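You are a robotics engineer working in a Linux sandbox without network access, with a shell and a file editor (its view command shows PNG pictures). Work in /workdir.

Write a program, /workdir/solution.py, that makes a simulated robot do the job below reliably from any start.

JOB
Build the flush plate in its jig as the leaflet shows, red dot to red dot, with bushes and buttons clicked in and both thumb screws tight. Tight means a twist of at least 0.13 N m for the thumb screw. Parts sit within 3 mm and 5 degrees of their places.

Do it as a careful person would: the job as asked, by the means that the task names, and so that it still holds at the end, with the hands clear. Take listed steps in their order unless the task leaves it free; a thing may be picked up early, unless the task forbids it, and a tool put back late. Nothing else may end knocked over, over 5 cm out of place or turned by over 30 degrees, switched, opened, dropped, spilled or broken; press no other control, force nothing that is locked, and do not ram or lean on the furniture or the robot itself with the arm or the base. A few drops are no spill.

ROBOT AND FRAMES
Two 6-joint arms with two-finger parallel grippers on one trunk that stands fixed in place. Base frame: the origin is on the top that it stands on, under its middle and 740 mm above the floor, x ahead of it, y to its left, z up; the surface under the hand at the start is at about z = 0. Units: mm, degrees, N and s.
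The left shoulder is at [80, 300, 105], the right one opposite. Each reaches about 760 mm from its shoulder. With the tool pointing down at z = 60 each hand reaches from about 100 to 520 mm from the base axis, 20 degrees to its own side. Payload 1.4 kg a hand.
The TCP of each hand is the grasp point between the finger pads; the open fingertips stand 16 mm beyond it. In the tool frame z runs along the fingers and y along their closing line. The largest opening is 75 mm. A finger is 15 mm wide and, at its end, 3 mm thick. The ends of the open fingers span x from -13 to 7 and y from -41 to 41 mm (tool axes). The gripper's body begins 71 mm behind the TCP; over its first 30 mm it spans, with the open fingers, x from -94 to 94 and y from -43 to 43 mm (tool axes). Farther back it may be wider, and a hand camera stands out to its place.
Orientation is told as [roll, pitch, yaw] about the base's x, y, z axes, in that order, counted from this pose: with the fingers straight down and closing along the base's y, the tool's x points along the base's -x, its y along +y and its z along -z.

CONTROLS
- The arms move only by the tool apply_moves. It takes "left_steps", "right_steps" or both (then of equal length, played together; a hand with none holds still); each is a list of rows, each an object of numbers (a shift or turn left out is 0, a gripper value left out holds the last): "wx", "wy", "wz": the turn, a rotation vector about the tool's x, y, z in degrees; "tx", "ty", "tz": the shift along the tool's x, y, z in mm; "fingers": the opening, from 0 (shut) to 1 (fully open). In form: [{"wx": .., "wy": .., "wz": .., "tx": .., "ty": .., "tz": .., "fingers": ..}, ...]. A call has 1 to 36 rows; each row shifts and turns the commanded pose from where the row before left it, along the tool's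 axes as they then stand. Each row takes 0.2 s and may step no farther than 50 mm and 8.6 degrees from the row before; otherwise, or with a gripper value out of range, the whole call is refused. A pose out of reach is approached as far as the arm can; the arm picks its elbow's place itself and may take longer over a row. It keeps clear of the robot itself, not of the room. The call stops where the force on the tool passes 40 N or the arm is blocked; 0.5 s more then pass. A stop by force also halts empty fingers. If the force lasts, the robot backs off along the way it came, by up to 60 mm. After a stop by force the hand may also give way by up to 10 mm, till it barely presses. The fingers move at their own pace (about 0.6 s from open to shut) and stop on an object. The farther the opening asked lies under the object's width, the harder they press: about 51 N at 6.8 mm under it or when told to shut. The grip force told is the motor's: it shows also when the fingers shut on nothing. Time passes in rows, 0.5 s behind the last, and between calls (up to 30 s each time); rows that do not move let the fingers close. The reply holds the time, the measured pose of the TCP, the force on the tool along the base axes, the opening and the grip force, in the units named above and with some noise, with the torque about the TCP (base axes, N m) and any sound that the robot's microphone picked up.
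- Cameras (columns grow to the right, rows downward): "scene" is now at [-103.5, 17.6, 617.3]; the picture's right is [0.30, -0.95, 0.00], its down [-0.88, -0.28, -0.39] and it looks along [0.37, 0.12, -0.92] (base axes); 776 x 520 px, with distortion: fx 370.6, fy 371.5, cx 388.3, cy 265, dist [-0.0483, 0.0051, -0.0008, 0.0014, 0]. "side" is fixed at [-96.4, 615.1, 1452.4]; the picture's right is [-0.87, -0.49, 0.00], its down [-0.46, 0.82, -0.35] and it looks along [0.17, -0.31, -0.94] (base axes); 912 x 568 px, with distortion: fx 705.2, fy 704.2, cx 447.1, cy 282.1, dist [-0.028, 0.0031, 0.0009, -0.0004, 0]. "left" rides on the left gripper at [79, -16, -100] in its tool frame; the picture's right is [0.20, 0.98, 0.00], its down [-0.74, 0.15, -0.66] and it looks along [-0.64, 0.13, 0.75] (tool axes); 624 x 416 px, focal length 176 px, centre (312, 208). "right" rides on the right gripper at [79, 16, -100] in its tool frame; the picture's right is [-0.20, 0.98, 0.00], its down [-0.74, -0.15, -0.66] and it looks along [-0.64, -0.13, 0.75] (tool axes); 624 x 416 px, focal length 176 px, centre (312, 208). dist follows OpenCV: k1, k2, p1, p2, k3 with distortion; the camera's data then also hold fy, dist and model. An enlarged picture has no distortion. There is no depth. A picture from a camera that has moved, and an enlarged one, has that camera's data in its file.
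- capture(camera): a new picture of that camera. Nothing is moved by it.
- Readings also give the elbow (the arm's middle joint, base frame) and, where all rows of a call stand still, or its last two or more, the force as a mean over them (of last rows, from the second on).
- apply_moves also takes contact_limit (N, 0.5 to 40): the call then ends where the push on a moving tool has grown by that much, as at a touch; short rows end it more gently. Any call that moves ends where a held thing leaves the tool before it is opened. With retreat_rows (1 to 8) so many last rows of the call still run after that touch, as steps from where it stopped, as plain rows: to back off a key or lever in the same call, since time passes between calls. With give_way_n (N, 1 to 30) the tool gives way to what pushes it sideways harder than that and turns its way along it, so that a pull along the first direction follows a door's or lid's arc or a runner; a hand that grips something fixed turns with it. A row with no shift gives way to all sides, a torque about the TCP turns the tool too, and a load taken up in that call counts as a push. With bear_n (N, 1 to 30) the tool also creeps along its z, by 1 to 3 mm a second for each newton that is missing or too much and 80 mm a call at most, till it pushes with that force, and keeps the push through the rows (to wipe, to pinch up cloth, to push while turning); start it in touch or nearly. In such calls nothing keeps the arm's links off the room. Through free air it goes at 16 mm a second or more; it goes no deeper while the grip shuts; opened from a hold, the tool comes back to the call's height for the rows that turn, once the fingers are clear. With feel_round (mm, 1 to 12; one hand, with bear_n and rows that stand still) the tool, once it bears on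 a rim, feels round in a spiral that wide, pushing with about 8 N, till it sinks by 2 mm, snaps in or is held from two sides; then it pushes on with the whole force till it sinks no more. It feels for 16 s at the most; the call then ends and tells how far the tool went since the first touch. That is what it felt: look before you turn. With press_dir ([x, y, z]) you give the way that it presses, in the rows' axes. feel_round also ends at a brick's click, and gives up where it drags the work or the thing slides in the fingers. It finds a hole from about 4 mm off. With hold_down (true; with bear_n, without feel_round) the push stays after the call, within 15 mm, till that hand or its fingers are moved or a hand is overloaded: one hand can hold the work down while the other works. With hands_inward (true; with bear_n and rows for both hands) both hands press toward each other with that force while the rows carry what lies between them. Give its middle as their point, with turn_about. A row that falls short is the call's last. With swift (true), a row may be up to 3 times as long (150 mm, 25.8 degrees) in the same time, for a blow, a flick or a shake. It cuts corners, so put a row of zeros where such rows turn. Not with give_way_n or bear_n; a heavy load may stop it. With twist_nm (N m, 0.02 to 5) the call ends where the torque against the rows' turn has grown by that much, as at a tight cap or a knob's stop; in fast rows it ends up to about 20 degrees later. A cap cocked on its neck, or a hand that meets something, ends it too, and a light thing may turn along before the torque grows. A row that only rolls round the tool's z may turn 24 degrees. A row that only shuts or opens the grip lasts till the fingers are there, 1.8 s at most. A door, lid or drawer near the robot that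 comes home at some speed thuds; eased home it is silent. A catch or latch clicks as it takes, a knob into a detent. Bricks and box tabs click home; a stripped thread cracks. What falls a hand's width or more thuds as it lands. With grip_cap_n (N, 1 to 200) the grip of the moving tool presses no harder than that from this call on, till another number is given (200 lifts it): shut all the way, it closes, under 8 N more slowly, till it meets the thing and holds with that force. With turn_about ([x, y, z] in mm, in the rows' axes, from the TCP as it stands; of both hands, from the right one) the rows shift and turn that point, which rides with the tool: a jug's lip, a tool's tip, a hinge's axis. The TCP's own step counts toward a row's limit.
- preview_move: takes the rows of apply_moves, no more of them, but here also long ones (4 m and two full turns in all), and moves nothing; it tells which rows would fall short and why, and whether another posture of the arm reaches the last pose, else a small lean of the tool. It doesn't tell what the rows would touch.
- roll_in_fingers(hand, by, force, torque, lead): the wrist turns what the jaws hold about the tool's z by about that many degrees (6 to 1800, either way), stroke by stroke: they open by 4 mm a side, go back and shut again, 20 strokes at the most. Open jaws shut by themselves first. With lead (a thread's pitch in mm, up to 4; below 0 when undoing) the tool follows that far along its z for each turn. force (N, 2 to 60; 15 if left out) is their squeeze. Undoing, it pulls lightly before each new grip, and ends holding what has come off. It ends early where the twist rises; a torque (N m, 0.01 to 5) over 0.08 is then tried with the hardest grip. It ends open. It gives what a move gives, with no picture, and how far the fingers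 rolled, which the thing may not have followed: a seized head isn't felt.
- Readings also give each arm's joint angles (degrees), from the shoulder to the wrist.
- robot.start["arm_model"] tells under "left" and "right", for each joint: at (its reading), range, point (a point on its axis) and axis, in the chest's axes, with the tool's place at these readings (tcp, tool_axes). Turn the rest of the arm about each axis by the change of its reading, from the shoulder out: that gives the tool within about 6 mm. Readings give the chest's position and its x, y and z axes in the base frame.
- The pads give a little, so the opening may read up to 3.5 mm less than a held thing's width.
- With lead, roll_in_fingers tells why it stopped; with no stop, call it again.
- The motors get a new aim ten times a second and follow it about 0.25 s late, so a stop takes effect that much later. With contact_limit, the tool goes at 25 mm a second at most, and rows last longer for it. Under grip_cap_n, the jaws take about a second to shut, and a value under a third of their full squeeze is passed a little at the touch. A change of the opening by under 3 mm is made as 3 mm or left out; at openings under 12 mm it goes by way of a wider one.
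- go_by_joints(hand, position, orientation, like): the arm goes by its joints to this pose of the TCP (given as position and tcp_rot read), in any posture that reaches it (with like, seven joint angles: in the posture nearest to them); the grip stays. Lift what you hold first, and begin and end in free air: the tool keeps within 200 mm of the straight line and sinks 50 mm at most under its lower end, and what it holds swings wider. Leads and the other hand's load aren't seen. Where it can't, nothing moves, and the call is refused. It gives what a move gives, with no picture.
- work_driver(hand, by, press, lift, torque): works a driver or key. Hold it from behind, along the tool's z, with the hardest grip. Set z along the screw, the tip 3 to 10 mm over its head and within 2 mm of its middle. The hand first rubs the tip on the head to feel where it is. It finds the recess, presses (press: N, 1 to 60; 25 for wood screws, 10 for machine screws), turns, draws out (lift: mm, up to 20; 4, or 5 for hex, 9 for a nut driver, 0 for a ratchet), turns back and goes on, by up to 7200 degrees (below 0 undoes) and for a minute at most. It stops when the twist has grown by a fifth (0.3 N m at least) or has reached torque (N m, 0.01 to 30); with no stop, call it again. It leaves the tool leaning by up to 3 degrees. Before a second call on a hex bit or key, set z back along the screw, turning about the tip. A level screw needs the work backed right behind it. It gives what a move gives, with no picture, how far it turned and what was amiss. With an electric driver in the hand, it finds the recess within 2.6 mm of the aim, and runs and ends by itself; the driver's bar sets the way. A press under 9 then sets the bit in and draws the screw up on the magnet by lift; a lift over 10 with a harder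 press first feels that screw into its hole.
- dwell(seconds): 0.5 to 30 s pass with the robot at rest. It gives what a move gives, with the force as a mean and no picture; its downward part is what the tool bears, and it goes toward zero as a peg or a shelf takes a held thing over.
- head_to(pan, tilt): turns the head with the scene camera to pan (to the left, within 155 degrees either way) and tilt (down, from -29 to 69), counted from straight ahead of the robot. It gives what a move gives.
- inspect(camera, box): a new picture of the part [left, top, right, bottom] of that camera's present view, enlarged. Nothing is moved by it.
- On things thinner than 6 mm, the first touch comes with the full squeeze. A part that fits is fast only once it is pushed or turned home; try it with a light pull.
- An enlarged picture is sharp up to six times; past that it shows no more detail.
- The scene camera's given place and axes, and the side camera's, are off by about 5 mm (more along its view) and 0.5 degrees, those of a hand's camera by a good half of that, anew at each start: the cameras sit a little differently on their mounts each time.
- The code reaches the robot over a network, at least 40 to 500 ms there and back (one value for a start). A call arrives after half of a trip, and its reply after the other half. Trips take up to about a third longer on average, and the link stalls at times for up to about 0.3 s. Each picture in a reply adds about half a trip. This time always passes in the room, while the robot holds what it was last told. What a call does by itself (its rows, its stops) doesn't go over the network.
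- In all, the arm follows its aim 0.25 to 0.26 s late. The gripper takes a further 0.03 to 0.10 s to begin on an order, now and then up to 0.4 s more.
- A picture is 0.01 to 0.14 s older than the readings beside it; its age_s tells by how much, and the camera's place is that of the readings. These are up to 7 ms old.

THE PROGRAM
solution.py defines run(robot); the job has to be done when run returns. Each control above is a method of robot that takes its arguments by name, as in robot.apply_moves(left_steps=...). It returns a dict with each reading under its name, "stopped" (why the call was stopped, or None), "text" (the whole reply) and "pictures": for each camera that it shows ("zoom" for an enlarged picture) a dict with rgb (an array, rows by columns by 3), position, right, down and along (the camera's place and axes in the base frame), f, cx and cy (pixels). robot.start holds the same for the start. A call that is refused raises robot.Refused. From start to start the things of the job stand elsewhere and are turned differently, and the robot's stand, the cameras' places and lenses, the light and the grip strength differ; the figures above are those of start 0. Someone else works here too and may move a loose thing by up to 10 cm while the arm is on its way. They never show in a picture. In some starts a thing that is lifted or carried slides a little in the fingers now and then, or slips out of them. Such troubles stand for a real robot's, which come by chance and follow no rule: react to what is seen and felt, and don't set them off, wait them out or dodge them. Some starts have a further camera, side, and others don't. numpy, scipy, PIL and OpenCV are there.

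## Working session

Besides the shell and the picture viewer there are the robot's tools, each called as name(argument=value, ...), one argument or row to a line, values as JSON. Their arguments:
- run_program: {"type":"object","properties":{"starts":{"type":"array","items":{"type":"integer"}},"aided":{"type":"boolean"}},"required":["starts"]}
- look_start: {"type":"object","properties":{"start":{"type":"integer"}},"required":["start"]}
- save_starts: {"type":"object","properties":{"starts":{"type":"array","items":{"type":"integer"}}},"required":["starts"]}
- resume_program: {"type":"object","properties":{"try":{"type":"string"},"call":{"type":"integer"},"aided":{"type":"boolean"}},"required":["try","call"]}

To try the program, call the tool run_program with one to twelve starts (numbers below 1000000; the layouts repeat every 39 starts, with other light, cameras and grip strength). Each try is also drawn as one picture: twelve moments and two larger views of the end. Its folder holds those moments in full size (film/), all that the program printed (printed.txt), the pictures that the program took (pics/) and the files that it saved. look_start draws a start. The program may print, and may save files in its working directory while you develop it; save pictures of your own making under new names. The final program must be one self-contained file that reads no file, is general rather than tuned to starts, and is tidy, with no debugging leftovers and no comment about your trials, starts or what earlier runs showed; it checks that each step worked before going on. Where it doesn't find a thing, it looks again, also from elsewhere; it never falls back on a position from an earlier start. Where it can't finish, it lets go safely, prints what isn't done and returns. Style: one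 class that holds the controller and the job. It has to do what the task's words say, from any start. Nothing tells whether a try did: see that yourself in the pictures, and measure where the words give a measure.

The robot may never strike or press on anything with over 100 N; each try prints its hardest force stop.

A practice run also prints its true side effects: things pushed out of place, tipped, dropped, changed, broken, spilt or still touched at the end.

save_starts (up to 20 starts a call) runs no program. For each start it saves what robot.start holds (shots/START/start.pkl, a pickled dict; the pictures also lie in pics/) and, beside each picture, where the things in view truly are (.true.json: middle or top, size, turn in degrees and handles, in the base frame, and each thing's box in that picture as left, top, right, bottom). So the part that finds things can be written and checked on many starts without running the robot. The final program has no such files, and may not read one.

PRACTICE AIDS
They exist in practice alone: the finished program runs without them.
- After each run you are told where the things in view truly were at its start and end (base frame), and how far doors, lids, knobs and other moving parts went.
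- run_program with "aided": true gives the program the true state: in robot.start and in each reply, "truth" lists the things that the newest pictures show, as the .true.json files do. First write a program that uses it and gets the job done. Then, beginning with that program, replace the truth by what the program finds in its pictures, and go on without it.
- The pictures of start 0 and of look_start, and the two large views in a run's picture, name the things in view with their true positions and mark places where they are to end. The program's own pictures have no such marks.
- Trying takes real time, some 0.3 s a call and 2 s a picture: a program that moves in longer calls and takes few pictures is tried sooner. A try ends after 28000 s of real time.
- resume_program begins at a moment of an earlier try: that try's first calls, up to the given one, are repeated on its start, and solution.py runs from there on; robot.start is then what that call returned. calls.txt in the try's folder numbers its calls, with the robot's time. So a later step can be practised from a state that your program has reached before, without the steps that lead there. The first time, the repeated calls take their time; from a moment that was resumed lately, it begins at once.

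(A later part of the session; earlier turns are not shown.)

```bash
cd /workdir; wc -l src/*; ls dev; cat src/a_head* src/b_robot*
```

```text
  148 src/a_head.py
  151 src/b_robot.py
  199 src/c_parts.py
  204 src/d_vision.py
  423 src/e_class.py
  347 src/f_move.py
  448 src/g_job.py
 1920 total
__pycache__
ba.py
build.py
ed.py
err1.py
err2.py
ex.py
head.txt
hooks.py
lay.py
lg.sh
mont.py
off.py
off2.py
p1.py
p2.py
p3.py
p4.py
ref.py
replay.py
t1.py
t10.py
t11.py
t2.py
t3.py
t4.py
t5.py
t6.py
t7.py
t8.py
t9.py
truth.py
vis.py
"""Builds the flush plate in its jig with a two-armed robot.

Every part has a solid model. The models are fitted to the edges in the
pictures, and one Kalman filter keeps the poses of the parts together with the
errors of the arms and the cameras. Grasps and paths are planned against a
height map of what has been found. Lengths are in mm, angles in degrees, and a
pose is a 4 x 4 matrix.
"""
from itertools import product
from types import SimpleNamespace

import cv2
import numpy as np
from numpy.linalg import cholesky, inv, norm
from scipy.ndimage import gaussian_filter1d
from scipy.spatial import ConvexHull
from scipy.spatial.transform import Rotation

X, Y, Z = 0, 1, 2


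# Poses

def about(axis, degrees):
    """The pose (or poses) turned about one axis."""
    angle = np.radians(np.asarray(degrees, float))
    i, j = (axis + 1) % 3, (axis + 2) % 3
    T = np.tile(np.eye(4), angle.shape + (1, 1))
    T[..., i, i] = T[..., j, j] = np.cos(angle)
    T[..., j, i], T[..., i, j] = np.sin(angle), -np.sin(angle)
    return T


def shift(x=0.0, y=0.0, z=0.0):
    """The pose (or poses) shifted without a turn."""
    offset = np.stack(np.broadcast_arrays(x, y, z), -1)
    T = np.tile(np.eye(4), offset.shape[:-1] + (1, 1))
    T[..., :3, 3] = offset
    return T


def pose(position, rotation):
    T = shift(*position)
    T[:3, :3] = rotation
    return T


def from_twist(twist):
    """The pose of a twist: a shift followed by a rotation vector."""
    return pose(twist[:3], Rotation.from_rotvec(twist[3:], degrees=True).as_matrix())


def to_twist(T):
    return np.r_[T[:3, 3], Rotation.from_matrix(T[:3, :3]).as_rotvec(degrees=True)]


def adjoint(T):
    """Carries a small twist from the frame T into the frame that T is given in."""
    R = T[:3, :3]
    return np.block([[R, np.radians(np.cross(T[:3, 3], R.T).T)], [np.zeros((3, 3)), R]])


def carry(T, points):
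    """The points (n x 3) under the pose or poses T."""
    return np.asarray(points, float) @ np.swapaxes(T[..., :3, :3], -1, -2) + T[..., None, :3, 3]


def from_segment(points, start, end):
    """Distances of points from the line segment between start and end."""
    line = end - start
    share = np.clip(((points - start) * line).sum(-1) / (line * line).sum(-1), 0, 1)
    return norm(points - start - share[..., None] * line, axis=-1)


# Solid models: unions of convex solids, each given by its corners

def box(x0, x1, y0, y1, z0, z1):
    return np.array(list(product((x0, x1), (y0, y1), (z0, z1))), float)


def lathe(profile, x=0.0, y=0.0, sides=24):
    """A round solid about a vertical axis, from (radius, height) pairs."""
    angle = np.arange(sides) * 2 * np.pi / sides
    ring = np.c_[np.cos(angle), np.sin(angle), 0 * angle] * 2 / (1 + np.cos(np.pi / sides))
    return np.vstack([radius * ring + (x, y, z) for radius, z in profile])


def capsule(start, end, radius):
    corners = np.array([c for c in product((-1, 0, 1), repeat=3) if any(c)])
    ball = radius * corners / norm(corners, axis=1)[:, None]
    return np.vstack([ball + start, ball + end])


def planes_of(solid):
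    planes = ConvexHull(solid).equations
    return planes[np.unique(np.round(planes, 3) + 0.0, axis=0, return_index=True)[1]]


def model_of(solids, rings=(), step=4.0):
    """Samples the edges of the solids and of level circles (x, y, z, radius).

    An edge sample holds its point, its direction, the normals of its two
    faces, whether it is sharp, and its weight.
    """
    rows = []
    for solid in solids:
        hull = ConvexHull(solid)
        for i, k in product(range(len(hull.neighbors)), range(3)):
            j = hull.neighbors[i, k]
            one, other = hull.equations[[i, j], :3]
            if j > i and one @ other < 0.9999:
                a, b = solid[np.delete(hull.simplices[i], k)]
                length = norm(b - a)
                count = max(1, round(length / step))
                tail = np.r_[(b - a) / length, one, other, one @ other < 0.85, min(1, length / step)]
                rows += [np.r_[a + (b - a) * (n + 0.5) / count, tail] for n in range(count)]
    edges = np.array(rows)
    hulls = [planes_of(solid) for solid in solids]
    for hull, (one, other) in product(hulls, ((6, 9), (9, 6))):
        probe = edges[:, :3] + 0.2 * edges[:, one:one + 3] - 0.1 * edges[:, other:other + 3]
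        edges = edges[(probe @ hull[:, :3].T + hull[:, 3]).max(1) > 0]
    rows = list(edges)
    for x, y, z, radius in rings:
        for a in np.linspace(0, 2 * np.pi, max(12, round(2 * np.pi * radius / step)), endpoint=False):
            c, s = np.cos(a), np.sin(a)
            rows.append(np.r_[x + radius * c, y + radius * s, z, -s, c, 0, 0, 0, 1, 0, 0, 1, 1, 1])
    corners = np.vstack(solids)
    middle = (corners.min(0) + corners.max(0)) / 2
    return SimpleNamespace(solids=solids, hulls=hulls, edges=np.array(rows), corners=corners,
                           middle=middle, radius=norm(corners - middle, axis=1).max())


def hidden(points, eye, hulls):
    """Which points lie behind one of the hulls, as seen from the eye."""
    result = np.zeros(len(points), bool)
    for hull in hulls:
        near = points @ hull[:, :3].T + hull[:, 3] + 0.15
        far = hull[:, :3] @ eye + hull[:, 3] + 0.15
        if (far < 0).all():
            continue
        with np.errstate(divide="ignore", invalid="ignore"):
            crossing = near / (near - far)
        enter = np.where((near > 0) & (far <= 0), crossing, 0).max(1)
        leave = np.where((near <= 0) & (far > 0), crossing, 1).min(1)
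        result |= (enter < leave) & ~((near > 0) & (far > 0)).any(1)
    return result


# The robot

HANDS = ("left", "right")
OTHER = {"left": "right", "right": "left"}
SIDE = {"left": 1, "right": -1}
BASE = {hand: np.array([60.0, 300.0 * side, 105.0]) for hand, side in SIDE.items()}
ROOT = {hand: shift(*place) for hand, place in BASE.items()}
DOWN = about(Y, 180)
TOOL = DOWN @ shift(44, 0, 166.2)
# Each joint: its place in the link before it, its axis, and its angle at zero.
JOINTS = (((0, 0, 0), Z, 0), ((20, 0, 0), Y, 0), ((0, 0, 264), Y, -90),
          ((245, 0, 60), Y, -90), ((0, 0, -74), X, 0), ((0, 0, 0), Z, 0))
LIMITS = np.array([(-146, 146), (-88, 118), (28, 175), (-84, 84), (-86, 86), (-118, 118)], float)
# The posture in which the tool's position is read best.
HOME = np.array([0, 18, 90, 72, 0, 0], float)
# How far each joint trails its command through friction, and its stiffness in N mm a degree.
DRAG = np.array([0.13, 0.3, 0.25, 0.27, 0.32, 0.3])
STIFFNESS = np.repeat([1400.0, 175.0], 3)
MAST = np.array([(0, 0, 0), (-155, 0, 600)], float)
FULL_OPENING = 75.0
FINGER_TIP = 14.3
# A finger's sections: z, the x of its slanted back, and the y of its two faces.
FINGER = ((FINGER_TIP, -5.1, 0.1, 2.9), (-2.1, -19, 0.1, 5.45), (-13.8, -29.7, 0.9, 7.6),
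          (-36.1, -49.5, 2.2, 16.7), (-68, -82, 3.5, 26))
PALM = box(-94, 12, -48, 48, -130, -68)
# Balls (x, y, z, radius) that enclose the open hand, its camera and the wrist.
HAND_BALLS = np.array([(5, 44, -5, 15), (5, -44, -5, 15), (-9, 46, -57, 29), (-9, -46, -57, 29),
                       (-66, 29, -76, 42), (-66, -29, -76, 42), (-10, 0, -95, 46),
                       (82, -17, -116, 26), (-48, 0, -168, 50)], float)


def nearer_hand(point):
    return "left" if point[Y] > 0 else "right"


def reach_to(points):
    """How far the points lie from the nearer arm's axis."""
    return np.min([norm(points[..., :2] - BASE[hand][:2], axis=-1) for hand in HANDS], 0)


def frames_of(root, joints):
    """The poses of the six links and of the tool of the arm at the root, for one posture or many."""
    T, frames = root, []
    for n, (place, axis, zero) in enumerate(JOINTS):
        T = T @ shift(*place) @ about(axis, joints[..., n] + zero)
        frames.append(T)
    return frames + [T @ TOOL]


def joints_for(root, tool):
    """The elbow-up posture for a tool pose (or poses); NaN where it is too far."""
    wrist = inv(root) @ tool @ inv(TOOL)
    x, y, z = np.moveaxis(wrist[..., :3, 3], -1, 0)
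    swing = np.degrees(np.arctan2(y, x))
    R = about(Z, -swing) @ wrist
    pitch = np.arctan2(R[..., 0, 2], R[..., 2, 2])
    out, up = np.hypot(x, y) - 20 + 74 * np.sin(pitch), z + 74 * np.cos(pitch)
    span = np.hypot(out, up)
    cosine = (264 ** 2 + span ** 2 - 245 ** 2 - 60 ** 2) / (2 * 264 * span)
    lean = np.arctan2(out, up) - np.arccos(np.where(np.abs(cosine) < 1, cosine, np.nan))
    forearm = np.arctan2(264 * np.cos(lean) - up, out - 264 * np.sin(lean)) + np.arctan2(60, 245)
    rest = (lean, forearm - lean + np.pi / 2, pitch - forearm + np.pi / 2,
            -np.arcsin(np.clip(R[..., 1, 2], -1, 1)), np.arctan2(R[..., 1, 0], R[..., 1, 1]))
    return np.stack([swing, *np.degrees(rest)], -1)


def swings_of(frames, T):
    """The twist in the frame T for one degree of each joint, by columns."""
    return np.array([adjoint(inv(T) @ frame)[:, 3 + axis] for frame, (_, axis, _) in zip(frames, JOINTS)]).T


def rows_of(twists):
    """The rows for these steps of a tool, split where they are too long."""
    rows = []
    for twist in twists:
        parts = int(max(norm(twist[:3]) / 49.5, norm(twist[3:]) / 8.55)) + 1
        rows += [dict(zip(("tx", "ty", "tz", "wx", "wy", "wz"), (twist / parts).tolist())) for _ in range(parts)]
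    return rows


def pressing(hand, joints, force):
    """The posture to aim for, so that the soft joints push the tool straight down with that force."""
    frames = frames_of(ROOT[hand], joints)
    levers = [np.cross(frame[..., :3, axis], (frames[6] - frame)[..., :3, 3])[..., Z]
              for frame, (_, axis, _) in zip(frames, JOINTS)]
    return joints - force * np.stack(levers, -1) / STIFFNESS


def finger_lines(side, opening):
    """A finger's corners, by section from the tip back, by back or front edge, by face."""
    return np.array([[[(x, side * (opening / 2 + y), z) for y in (inner, outer)] for x in (back, 6.3)]
                     for z, back, inner, outer in FINGER])


def fingers_of(opening):
    """The solids of both fingers, those at the tips first."""
    return [finger_lines(side, opening)[n:n + 2].reshape(-1, 3) for n in range(4) for side in (1, -1)]


def camera_housing(hand):
    return box(50, 108, -16 * SIDE[hand] - 22, -16 * SIDE[hand] + 22, -135, -85)


def finger_points(opening):
    """Points that cover the outlines of both fingers, closest together at the tips."""
    points = []
    for side, face in product((1, -1), (0, 0.5, 1)):
        lines = finger_lines(side, opening)
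        outline = lines[:, :, 0] * (1 - face) + lines[:, :, 1] * face
        points.append(np.linspace(*outline[0], 5))
        for n in range(2 if face == 0.5 else 0, 4):
            points += list(np.linspace(outline[n], outline[n + 1], (7, 5, 7, 8)[n])[1:])
    return np.vstack(points)


def body_points(hand):
    """Points that cover the edges of the palm and of the camera's housing."""
    return model_of([PALM, camera_housing(hand)], step=14).edges[:, :3]


def balls_of(hand, frames):
    """The centres and radii of balls that enclose the hand, the forearm and the upper arm."""
    shoulder, elbow, wrist = (frame[..., None, :3, 3] for frame in frames[1:4])
    share = np.linspace(0, 1, 5)[:, None]
    centres = (carry(frames[6], HAND_BALLS[:, :3] * (1, SIDE[hand], 1)),
               wrist + share * (elbow - wrist), elbow + share[1:4] * (shoulder - elbow))
    return np.concatenate(centres, -2), np.r_[HAND_BALLS[:, 3], 45, 42, 42, 50, 55, 45, 40, 40]


def arm_solids(hand, joints):
    """Solids that generously cover an arm without its fingers."""
    frames = frames_of(ROOT[hand], joints)
    shoulder, elbow, wrist, hub = (frame[:3, 3] for frame in frames[1:5])
    foot = BASE[hand] * (1, 1, 0)
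    return [box(-38, 38, -103, 103, 0, 4) + foot, lathe([(46, 0), (50, 125)], *foot[:2], 12),
            capsule(shoulder, elbow, 48), capsule(elbow, elbow + 0.25 * (wrist - elbow), 66),
            capsule(elbow, wrist, 52), capsule(wrist, hub, 50),
            carry(frames[6], box(-100, 15, -60, 60, -170, -64)), carry(frames[6], camera_housing(hand))]


def own_clearance(frames, centres, radii):
    """How far the hand keeps from its own upper arm and both arms' bases, and the whole arm from the mast."""
    n = len(HAND_BALLS)
    beyond = np.array([np.abs(centres[..., :n, :] - (46.5, y, 0)) - (19, 65, 55) for y in (-300, 300)])
    base = norm(np.maximum(beyond, 0), axis=-1).min(0) - 29.5
    upper_arm = from_segment(centres[..., :n, :], *(f[..., None, :3, 3] for f in frames[1:3])) - 36
    foot = from_segment(centres, np.array([0, 0, -20.0]), np.array([0, 0, 41.0])) - 51
    mast = np.minimum(from_segment(centres, *MAST) - 30, foot)
    return np.minimum((np.minimum(base, upper_arm) - radii[:n]).min(-1), (mast - radii).min(-1))
```

```bash
cd /workdir; cat src/c_parts*
```

```text
# The parts. In the frame's axes x runs from the large compartment, by the red dot, to the small one.

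JIG_TOP, RACK_TOP, FLOOR, PLATE_TOP = 18.0, 30.0, 4.0, 14.0
PEGS = list(product((-14, 40), (-18, 18)))
RACK_PEGS = [(x, 24) for x in (-100, -60, -20, 20)]


def jig_model():
    solids = [box(-160, 160, -80, 80, 0, JIG_TOP)]
    stop = [(out, JIG_TOP + up) for out, up in ((0, 0), (0, 7), (4, 11), (12, 11), (12, 0))]
    for a, b in product((-1, 1), repeat=2):
        solids.append(np.array([(100 * a + d, b * (50.6 + out), z) for d in (-12, 12) for out, z in stop]))
        solids.append(np.array([(a * (130.6 + out), 30 * b + d, z) for d in (-9, 9) for out, z in stop]))
    return model_of(solids, [(62, 0, JIG_TOP, 9), (-62, 0, JIG_TOP, 9), (-60, -66, JIG_TOP, 5.4)])


def rack_model():
    holes = [(-100 + 40 * n, -24, RACK_TOP, 6.6 if n < 2 else 3.7) for n in range(6)]
    pegs = [lathe([(4.3, RACK_TOP), (4.3, RACK_TOP + 11), (2.2, RACK_TOP + 15)], x, y, 12) for x, y in RACK_PEGS]
    model = model_of([box(-125, 125, -48, 48, 0, RACK_TOP)] + pegs, holes, 3)
    model.edges = model.edges[model.edges[:, Z] <= RACK_TOP]
    return model


def frame_model():
    solids = [box(-130, 130, -50, 50, 0, FLOOR), box(13.5, 20.5, -46, 46, 0, 22)]
    solids += [lathe([(4.3, 0), (4.3, 15), (2.2, 19)], x, y, 16) for x, y in PEGS]
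    rings = [(-60, -34, FLOOR, 5)]
    for a in (-1, 1):
        solids += [box(-130, 130, 46 * a, 50 * a, 0, 22), box(126 * a, 130 * a, -46, 46, 0, 22),
                   box(94.6 * a, 98.6 * a, -26, 26, 0, 22), lathe([(8, 0), (8, 22)], 114 * a)]
        rings += [(62 * a, 0, FLOOR, 6.5), (114 * a, 0, 22, 3.2)]
        for b in (-1, 1):
            solids.append(box(78 * a, 92 * a, 7 * b, 12 * b, 0, 25))
            prong = ((3, 25), (3, 30), (5.7, 33), (7, 33), (7, 25))
            solids += [np.array([(85 * a + c * out, b * y, z) for y in (7, 12) for out, z in prong]) for c in (-1, 1)]
    return model_of(solids, rings, 3)


def plate_model():
    solids = [box(-135, -98, -30, 30, 6, 14), box(12, 22, -30, 30, 6, 14), box(98, 135, -30, 30, 6, 14)]
    for a in (-1, 1):
        solids += [box(-135, 135, 30 * a, 51 * a, 6, 14), box(-135, 135, 51 * a, 55 * a, 0, 14),
                   box(131 * a, 135 * a, -51, 51, 0, 14)]
    return model_of(solids, [(114, 0, 14, 3.7), (-114, 0, 14, 3.7)])


def grasps_of(points, headings, width, tilts, depths, cost=0.0):
    """Tool poses in a part's frame that pinch it at a point, so far above the finger tips.

    The tool closes level, across the heading, and tilts about its closing line.
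    """
    grasps = []
    for point, heading, tilt, depth, side in product(points, headings, tilts, depths, (0.5, 3.0)):
        T = shift(*point) @ about(Z, heading) @ DOWN @ about(Y, tilt) @ shift(-side, 0, depth - FINGER_TIP)
        grasps.append(SimpleNamespace(T=T, width=width, cost=cost + 0.2 * (max(depths) - depth) + 0.1 * side))
    return grasps


def pierces(points, model):
    return any(((points @ hull[:, :3].T + hull[:, 3]).max(1) < 0).any() for hull in model.hulls)


def set_down(model, T):
    """The pose T, shifted so that the model stands on the origin."""
    return shift(*-carry(T, [model.middle])[0, :2], -carry(T, model.corners)[:, Z].min()) @ T


def kind_of(model, colour, rests, grasps=(), spins=1, entry=0, early=0, squeeze=30, support=0.45, merit=0.66,
            hangs=False, dot=None, mirror=None):
    """A kind of part.

    rests: the ways it can lie on a level surface; spins: its symmetry about z;
    entry: how far it goes straight down into its place; early: how far above
    its place it may be let go; squeeze: the grip in N; support: the share of
    its edges that a picture of it shows at least; hangs: whether it can stand
    with its shank in a hole; dot: where its red dot is; mirror: its top face,
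    if that mirrors the table when the part lies on its side.
    """
    grasps = [grasp for grasp in grasps if not pierces(carry(grasp.T, finger_points(grasp.width + 1.5)), model)]
    rests = [set_down(model, T) for T in rests]
    return SimpleNamespace(model=model, colour=colour, rests=rests, spins=about(Z, np.arange(0, 360, 360 / spins)),
                           grasps=np.array([g.T for g in grasps]), widths=np.array([g.width for g in grasps]),
                           costs=np.array([g.cost for g in grasps]), entry=entry, early=early, squeeze=squeeze,
                           support=support, merit=merit, hangs=hangs, dot=dot, mirror=mirror)


def all_kinds():
    up, over, lying = np.eye(4), about(Y, 180), about(Y, 90)
    some, any_tilt = np.arange(-45, 46, 7.5), np.arange(-180, 180, 7.5)
    across, along = (0, 180), (90, 270)
    bush = model_of([lathe([(8.92, 0.1), (8.92, 9.85)]), lathe([(4.6, -8), (6, -5), (6, 0)])], [(0, 0, 8.5, 3.5)], 1.5)
    bush.hulls[0] = planes_of(lathe([(9, 0), (9, 8.5)]))
    rod = model_of([lathe([(6.92, 0.1), (6.92, 8.85)]), lathe([(1.4, -26), (3, -23), (3, 0)], sides=16)], step=1.5)
    screw = model_of([lathe([(11.1, 0), (11.1, 10.4), (10.7, 11.3), (9.9, 12)]),
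                      lathe([(1.4, -18), (3, -16), (3, 0)], sides=16)], step=1.5)
    spring = model_of([lathe([(5.8, 0), (6.3, 1.2), (6.3, 29.4)])], [(0, 0, 29.6, 5)], 1.5)
    pins = carry(about(X, 90), lathe([(2.3, -12), (2.3, 12)], sides=16))
    rocker = model_of([box(-33, 4.6, -5.8, 5.8, -4.35, 4.3), pins], step=1.5)
    kinds = {
        "jig": kind_of(jig_model(), "wood", [up], dot=(-60, -66, JIG_TOP)),
        "rack": kind_of(rack_model(), "wood", [up]),
        "frame": kind_of(frame_model(), "grey", [up],
                         grasps_of([(17, 0, 16)], along, 7, some, (7,))
                         + grasps_of([(-3, -48, 16), (-3, 48, 16)], across, 4, some, (6,), 3),
                         entry=12, squeeze=60, dot=(-60, -34, FLOOR)),
        "plate": kind_of(plate_model(), "grey", [up],
                         grasps_of([(17, 0, 10)], along, 10, some, (5,))
                         + grasps_of(product((-35, 0, 17), (-42.5, 42.5), (9,)), across, 25, some, (5,), 3),
                         entry=14, squeeze=60),
        "bush": kind_of(bush, "grey", [up, over, lying], grasps_of([(0, 0, 7.5)], (0,), 18, any_tilt, (3, 4)),
                        spins=24, entry=8, squeeze=60, hangs=True),
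        "rocker": kind_of(rocker, "orange", [up],
                          grasps_of([(-21, 0, 2.5), (-26, 0, 2.5)], across, 12, some, (2, 3.5, 5))
                          + grasps_of([(-14.2, 0, 2.5)], along, 38, some, (2, 3.5, 5), 2), entry=8, merit=0.55),
        "spring": kind_of(spring, "grey", [up, lying], grasps_of([(0, 0, 26)], (0,), 14, any_tilt, (3.5, 5)),
                          spins=24, entry=15, early=5, squeeze=20, support=0.35),
        "screw": kind_of(screw, "grey", [lying, over],
                         grasps_of([(0, 0, 6)], (0,), 22, any_tilt, (3.5, 5.5))
                         + grasps_of([(0, 0, -9)], (0,), 6, any_tilt, (3.5, 5), 1.5),
                         spins=24, entry=12, early=4, support=0.35, merit=0.47, hangs=True, mirror=lathe([(10, 12)])),
    }
    for colour in ("blue", "green"):
        kinds[colour + " rod"] = kind_of(
            rod, colour, [about(Y, 80), over],
            grasps_of([(0, 0, 4.5)], (0,), 14, any_tilt, (2.5, 3.5, 5))
            + grasps_of([(0, 0, -9)], (0,), 6, any_tilt, (2, 3.5), 1.5),
            spins=24, entry=26, early=12, merit=0.55, hangs=True)
    for size, half in (("large", 54.1), ("small", 37.1)):
        kinds[size + " button"] = kind_of(
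            model_of([box(-half, half, -29.1, 29.1, 0.2, 15.7)], step=3), "grey", [up],
            grasps_of([(0, 0, 13)], (0,), 59, some, (3, 4.5)), spins=2, entry=7, early=2, squeeze=40)
    return kinds


def rests_of(kind, step, hanging=False):
    """The poses in which a part can stand at the origin, turned in steps of so many degrees."""
    poses = []
    for rest in kind.rests + ([np.eye(4)] if hanging else []):
        period = 360 / len(kind.spins) if abs(rest[Z, Z]) > 0.9 else 360
        poses += list(about(Z, np.arange(0, period if period > 90 else 1, step)) @ rest)
    return poses


def resting(kind, sideways=50.0, turn=30.0):
    """The doubt of a part's pose on a level surface."""
    tilt = np.degrees(0.4 / kind.model.radius)
    return sideways, sideways, 0.3, tilt, tilt, turn


KINDS = all_kinds()
# Kinds that look alike from afar are told apart together, the big ones first.
LOOKALIKES = (("jig", "rack"), ("frame", "plate", "large button", "small button"), ("bush", "screw", "spring"),
              ("rocker",), ("blue rod",), ("green rod",))
# The leaflet's stages: in each, the parts, what they go into, and their places there.
LEAFLET = ([("frame", "jig", shift(z=JIG_TOP))],
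           [("bush", "frame", shift(x, 0, FLOOR)) for x in (-62, 62)],
           [("blue rod", "frame", shift(-62, 0, FLOOR + 10)), ("green rod", "frame", shift(62, 0, FLOOR + 10))],
           [("rocker", "frame", about(Z, turn) @ shift(85, 0, 27.5)) for turn in (180, 0)],
           [("spring", "frame", shift(x, y, FLOOR)) for x, y in PEGS],
           [("plate", "frame", shift(z=16))],
           [("screw", "plate", shift(x, 0, PLATE_TOP + 6)) for x in (-114, 114)],
           [("large button", "plate", shift(-43, 0, 7)), ("small button", "plate", shift(60, 0, 7))])
# The parts that click home: the height of their top, and how far apart the fingers press on it.
CLICKS = {"bush": (10, 8), "large button": (16, 30), "small button": (16, 30)}

# The maps of the room, seen from above.
CELL = 5
ROOM_X, ROOM_Y = np.arange(-500, 1100, CELL), np.arange(-1300, 1300, CELL)
CORNER = np.array([ROOM_X[0], ROOM_Y[0]])


def read_map(grid, points, cell=1):
    """The values of a map of the room under the points."""
    at = np.rint(np.nan_to_num(points[..., :2] - CORNER) / cell).astype(int)
    return grid[np.clip(at[..., Y], 0, grid.shape[0] - 1), np.clip(at[..., X], 0, grid.shape[1] - 1)]


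def disc(diameter):
    return cv2.getStructuringElement(cv2.MORPH_ELLIPSE, (diameter // CELL | 1,) * 2)


SLACK = (0.3, 0.3, 0.35, 0.5, 0.5, 0.5)
PICTURE_NOISE = (0.12, 0.12, 0.12, 0.05, 0.05, 0.05)
IN_HAND = (0.7, 0.3, 0.7, 1.2, 1.5, 1.2)
SLIDE = (0.3, 0.3, 0.3, 0.5, 0.5, 0.5)
SLIP = (3, 0.3, 3, 1, 8, 1)
NUDGE = (2, 2, 0, 0, 0, 0.7)
PLAY = (0.4, 0.4, 0, 0, 0, 0.15)
DEPTH_DOUBT = 0.015
DETOUR = 2.5
LEAFLET_LEAN = 0.42
TWIST = 0.16
HOVER = 55
PECKS = ((0, 0), (2, 0), (-2, 0), (0, 1.5), (0, -1.5), (4, 0), (-4, 0), (2.5, 2), (-2.5, -2), (2.5, -2), (-2.5, 2))
PARKING = (62, 5)
FOLDED = np.array([0, -35, 120, 70, 0, 0], float)
```

```bash
cd /workdir; cat src/d_vision*
```

```text
# Pictures

# Typical logarithms of red over green and of blue over green.
COLOURS = dict(table=(-0.3, -0.13), grey=(-0.01, -0.03), wood=(0.17, -0.38), orange=(0.68, -0.78),
               red=(1.1, 0.0), blue=(-0.55, 0.45), green=(-0.72, -0.52))


def chroma_of(rgb):
    level = np.log(cv2.GaussianBlur(rgb.astype(np.float32), (0, 0), 0.8) + 8)
    return level[..., ::2] - level[..., 1:2]


def colour_cast(rgb):
    """How a camera tints its pictures, judged by the table."""
    off = (chroma_of(rgb) - COLOURS["table"]).reshape(-1, 2)
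    cast = np.zeros(2)
    for _ in range(3):
        near = off[norm(off - cast, axis=1) < 0.13]
        cast = np.median(near, axis=0) if len(near) > 2000 else cast
    return cast


def view_of(picture, camera, cast):
    """A picture with its lens, its given pose, its tones for edges and its colour classes."""
    u, _, vt = np.linalg.svd(np.c_[picture["right"], picture["down"], picture["along"]])
    rgb = picture["rgb"]
    mix = np.array([(0.3, 0.45, 0.25), (1.2, -1.2, 0), (0.5, 0.5, -1)], np.float32)
    hues = (np.array(list(COLOURS.values())) + cast).astype(np.float32)
    return SimpleNamespace(
        camera=camera, given=pose(picture["position"], u @ vt), size=np.array(rgb.shape[1::-1]),
        focus=np.array([picture["f"], picture.get("fy", picture["f"])]),
        centre=np.array([picture["cx"], picture["cy"]]) - 0.5, radial=picture.get("dist", (0, 0))[:2],
        tone=cv2.GaussianBlur(rgb.astype(np.float32), (0, 0), 0.6) @ mix.T,
        classes=(chroma_of(rgb) @ hues.T - (hues * hues).sum(1) / 2).argmax(2))


def coloured(view, colour):
    return view.classes == list(COLOURS).index(colour)


def project(view, points):
    """Pixel coordinates of points in the base frame."""
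    local = (points - view.eye[:3, 3]) @ view.eye[:3, :3]
    ray = np.clip(local[..., :2] / np.maximum(local[..., 2:], 1e-3), -20, 20)
    square = np.minimum((ray * ray).sum(-1, keepdims=True), 4)
    return view.centre + view.focus * ray * (1 + view.radial[0] * square + view.radial[1] * square ** 2)


def sample(image, pixels):
    pixels = pixels.astype(np.float32)
    return cv2.remap(np.asarray(image, np.float32), pixels[..., 0], pixels[..., 1], cv2.INTER_LINEAR)


def fill(image, points, value, margin=0):
    """Paints the convex hull of points (in pixels), widened by the margin."""
    outline = cv2.convexHull(np.round(points * 16).astype(np.int32))
    cv2.fillConvexPoly(image, outline, value, cv2.LINE_8, 4)
    if margin:
        cv2.polylines(image, [outline], True, value, round(2 * margin), cv2.LINE_8, 4)


def paint(mask, view, solid, margin):
    """Marks the pixels that show a solid, of which a part may lie behind the camera."""
    depth = (solid - view.eye[:3, 3]) @ view.eye[:3, Z] - 15
    front, behind = solid[depth > 0], solid[depth <= 0]
    share = depth[depth > 0, None] / (depth[depth > 0, None] - depth[depth <= 0])
    cut = front[:, None] + share[..., None] * (behind - front[:, None])
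    if len(front):
        fill(mask, project(view, np.vstack([front, *cut])), 1, margin)


def level_grid(xs, ys, z):
    return np.stack(np.broadcast_arrays(xs[None], ys[:, None], z), -1).astype(float)


def visible_edges(view, model, T, blockers):
    edges = model.edges
    eye = (inv(T) @ view.eye)[:3, 3]
    one, other = (((eye - edges[:, :3]) * edges[:, n:n + 3]).sum(1) > 0 for n in (6, 9))
    pixels = project(view, carry(T, edges[:, :3]))
    inside = ((pixels > 5) & (pixels < view.size - 6)).all(1)
    edges = edges[((one != other) | (one & (edges[:, 12] > 0))) & inside]
    edges = edges[~hidden(edges[:, :3], eye, model.hulls)]
    return edges[~hidden(carry(T, edges[:, :3]), view.eye[:3, 3], blockers)]


def edge_slopes(view, edges, T):
    """Each edge's pixel, its normal there, and how far a twist of the model moves it."""
    points = carry(T, edges[:, :3])
    pixels = project(view, points)
    along = project(view, points + 0.1 * edges[:, 3:6] @ T[:3, :3].T) - pixels
    across = along[:, ::-1] * (1, -1) / (norm(along, axis=1)[:, None] + 1e-9)
    slope = 100 * ((project(view, points + 0.01 * T[:3, :3].T[:, None]) - pixels) * across).sum(2).T
    return pixels, across, np.c_[slope, np.radians(np.cross(edges[:, :3], slope))]


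def edge_peaks(view, pixels, across, span):
    """The strength (0 to 1) and exact offset of the picture's edges along each normal."""
    line = pixels[:, None] + np.arange(-span - 2, span + 3)[:, None] * across[:, None]
    line = np.clip(line, 1.5, view.size - 2.5)
    strips = [sample(view.tone, line + n * across[:, None, ::-1] * (1, -1)) for n in (-1.5, 0, 1.5)]
    tone = sum(strips) / 3
    aslant = norm(strips[2] - strips[0], axis=2)[:, 1:-1] / 3
    step = np.maximum(norm(tone[:, 2:] - tone[:, :-2], axis=2) / 2 - 0.7 * aslant, 0)
    before, here, after = step[:, :-2], step[:, 1:-1], step[:, 2:]
    peak = (here > before) & (here >= after)
    offset = np.where(peak, (before - after) / np.minimum(2 * (before + after) - 4 * here, -1e-9), 0)
    contrast = (here / (tone[:, 2:-2, 0] + 12)) ** 2
    return peak * contrast / (contrast + 0.025 ** 2), np.arange(-span, span + 1) + offset


def search_edges(view, edges, T, basis, reach):
    """Tries random twists, ever finer, for the one that puts most edges on the picture's."""
    random = np.random.default_rng(0)
    edges = edges[random.permutation(len(edges))[:400]]
    pixels, across, slopes = edge_slopes(view, edges, T)
    slopes = slopes @ basis.T
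    bounds = np.eye(6) + (basis / reach) @ (basis / reach).T
    scatter = cholesky(inv(bounds))
    spread = np.sqrt(((slopes @ scatter) ** 2).sum(1).mean())
    span, blur = int(np.clip(3.5 * spread, 6, 110)), max(1.0, spread / 4)
    strength = edge_peaks(view, pixels, across, span)[0]
    weight = edges[:, 13] / edges[:, 13].sum()
    tries = np.vstack([np.zeros(6), random.normal(size=(1500, 6)) @ scatter.T])
    while True:
        soft = np.minimum(gaussian_filter1d(strength, blur, mode="constant") * blur * 2.5, 1)
        at = np.clip(np.rint(tries @ slopes.T).astype(int) + span, 0, 2 * span)
        score = soft[np.arange(len(edges)), at] @ weight - 0.004 * (tries @ bounds * tries).sum(1)
        best = tries[np.argsort(-score)[:12]]
        if blur <= 1:
            return best[0]
        scatter = cholesky(inv(slopes.T @ slopes * 6 / len(slopes) / blur ** 2 + 4 * bounds))
        tries = np.vstack([best, np.repeat(best, 50, 0) + random.normal(size=(600, 6)) @ scatter.T])
        blur = max(1.0, blur * 0.75)


def fit_edges(view, model, start, doubt, blockers, reach):
    """Fits a model to a picture, from a pose whose twist has the covariance doubt.

    The twist found (x) and its covariance are in units of the rows of basis;
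    support is the share of the visible edges that the picture bears out.
    """
    basis = cholesky(doubt).T
    fit = SimpleNamespace(T=start, basis=basis, x=np.zeros(6), covariance=np.eye(6), support=0.0, seen=0.0)
    edges = visible_edges(view, model, start, blockers)
    if len(edges) < 12:
        return fit
    swivel = min(np.degrees(reach / model.radius), 12)
    x = search_edges(view, edges, start, basis, np.repeat([reach, swivel], 3))
    edges = visible_edges(view, model, start @ from_twist(x @ basis), blockers)
    if len(edges) < 12:
        return fit
    for width in (3.0, 2.0, 1.4, 1.0):
        pixels, across, slopes = edge_slopes(view, edges, start @ from_twist(x @ basis))
        slopes = slopes @ basis.T
        strength, offsets = edge_peaks(view, pixels, across, 7)
        change = np.zeros(6)
        for _ in range(4):
            likely = strength * np.exp(-0.5 * ((offsets - (slopes @ change)[:, None]) / width) ** 2)
            miss = offsets[np.arange(len(edges)), likely.argmax(1)]
            weight = likely.max(1) * edges[:, 13]
            gain = slopes.T * weight * min(1, 60 / len(edges)) / (0.6 * width) ** 2
            information = gain @ slopes + np.eye(6)
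            change = np.linalg.solve(information, gain @ miss - x)
        x = x + change
    fit.T, fit.x, fit.covariance = start @ from_twist(x @ basis), x, inv(information)
    fit.support = weight.sum() / edges[:, 13].sum()
    fit.seen = edges[:, 13].sum() / visible_edges(view, model, fit.T, ())[:, 13].sum()
    return fit


def match_outline(view, evidence, kind, rests, around):
    """Slides the model's outline over the evidence (+1 for, -1 against), seen from above.

    Each rest is a pose at the origin; the best few are given, shifted to where
    they fit, with their scores (1 at most).
    """
    model = kind.model
    cell = max(0.7, model.radius / 36)
    half, slide = int(1.7 * model.radius / cell) + 6, int((0.8 * model.radius + 8) / cell) + 1
    steps = np.arange(-half - slide, half + slide + 1) * cell
    patch = sample(evidence, project(view, level_grid(around[0] + steps, around[1] + steps, around[2])))
    ray = view.eye[:3, 3] - around
    rim = cv2.getStructuringElement(cv2.MORPH_ELLIPSE, (9, 9))
    found = []

    def shadow(corners):
        return (corners[:, :2] - np.outer(corners[:, Z] - around[Z], ray[:2] / ray[Z])) / cell + half

    for rest in rests:
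        inside = np.zeros((2 * half + 1,) * 2, np.uint8)
        for solid in model.solids:
            fill(inside, shadow(carry(rest, solid)), 1)
        outside = cv2.dilate(inside, rim) - inside
        if kind.mirror is not None and rest[Z, Z] < 0.5 and rest[:3, Z] @ ray > 0:
            fill(inside, shadow(carry(rest, kind.mirror)), 0)
        template = (inside / inside.sum() - outside / outside.sum()) / 2
        _, score, _, at = cv2.minMaxLoc(cv2.matchTemplate(patch, template.astype(np.float32), cv2.TM_CCORR))
        found.append((score, shift(*(around[:2] + (np.array(at) - slide) * cell)) @ rest))
    found.sort(key=lambda entry: -entry[0])
    attitudes = {round(T[Z, Z]): (score, T) for score, T in found[:2:-1]}
    return [(score, T) for score, T in found[:3] + list(attitudes.values()) if score > max(0.2, found[0][0] - 0.15)]
```

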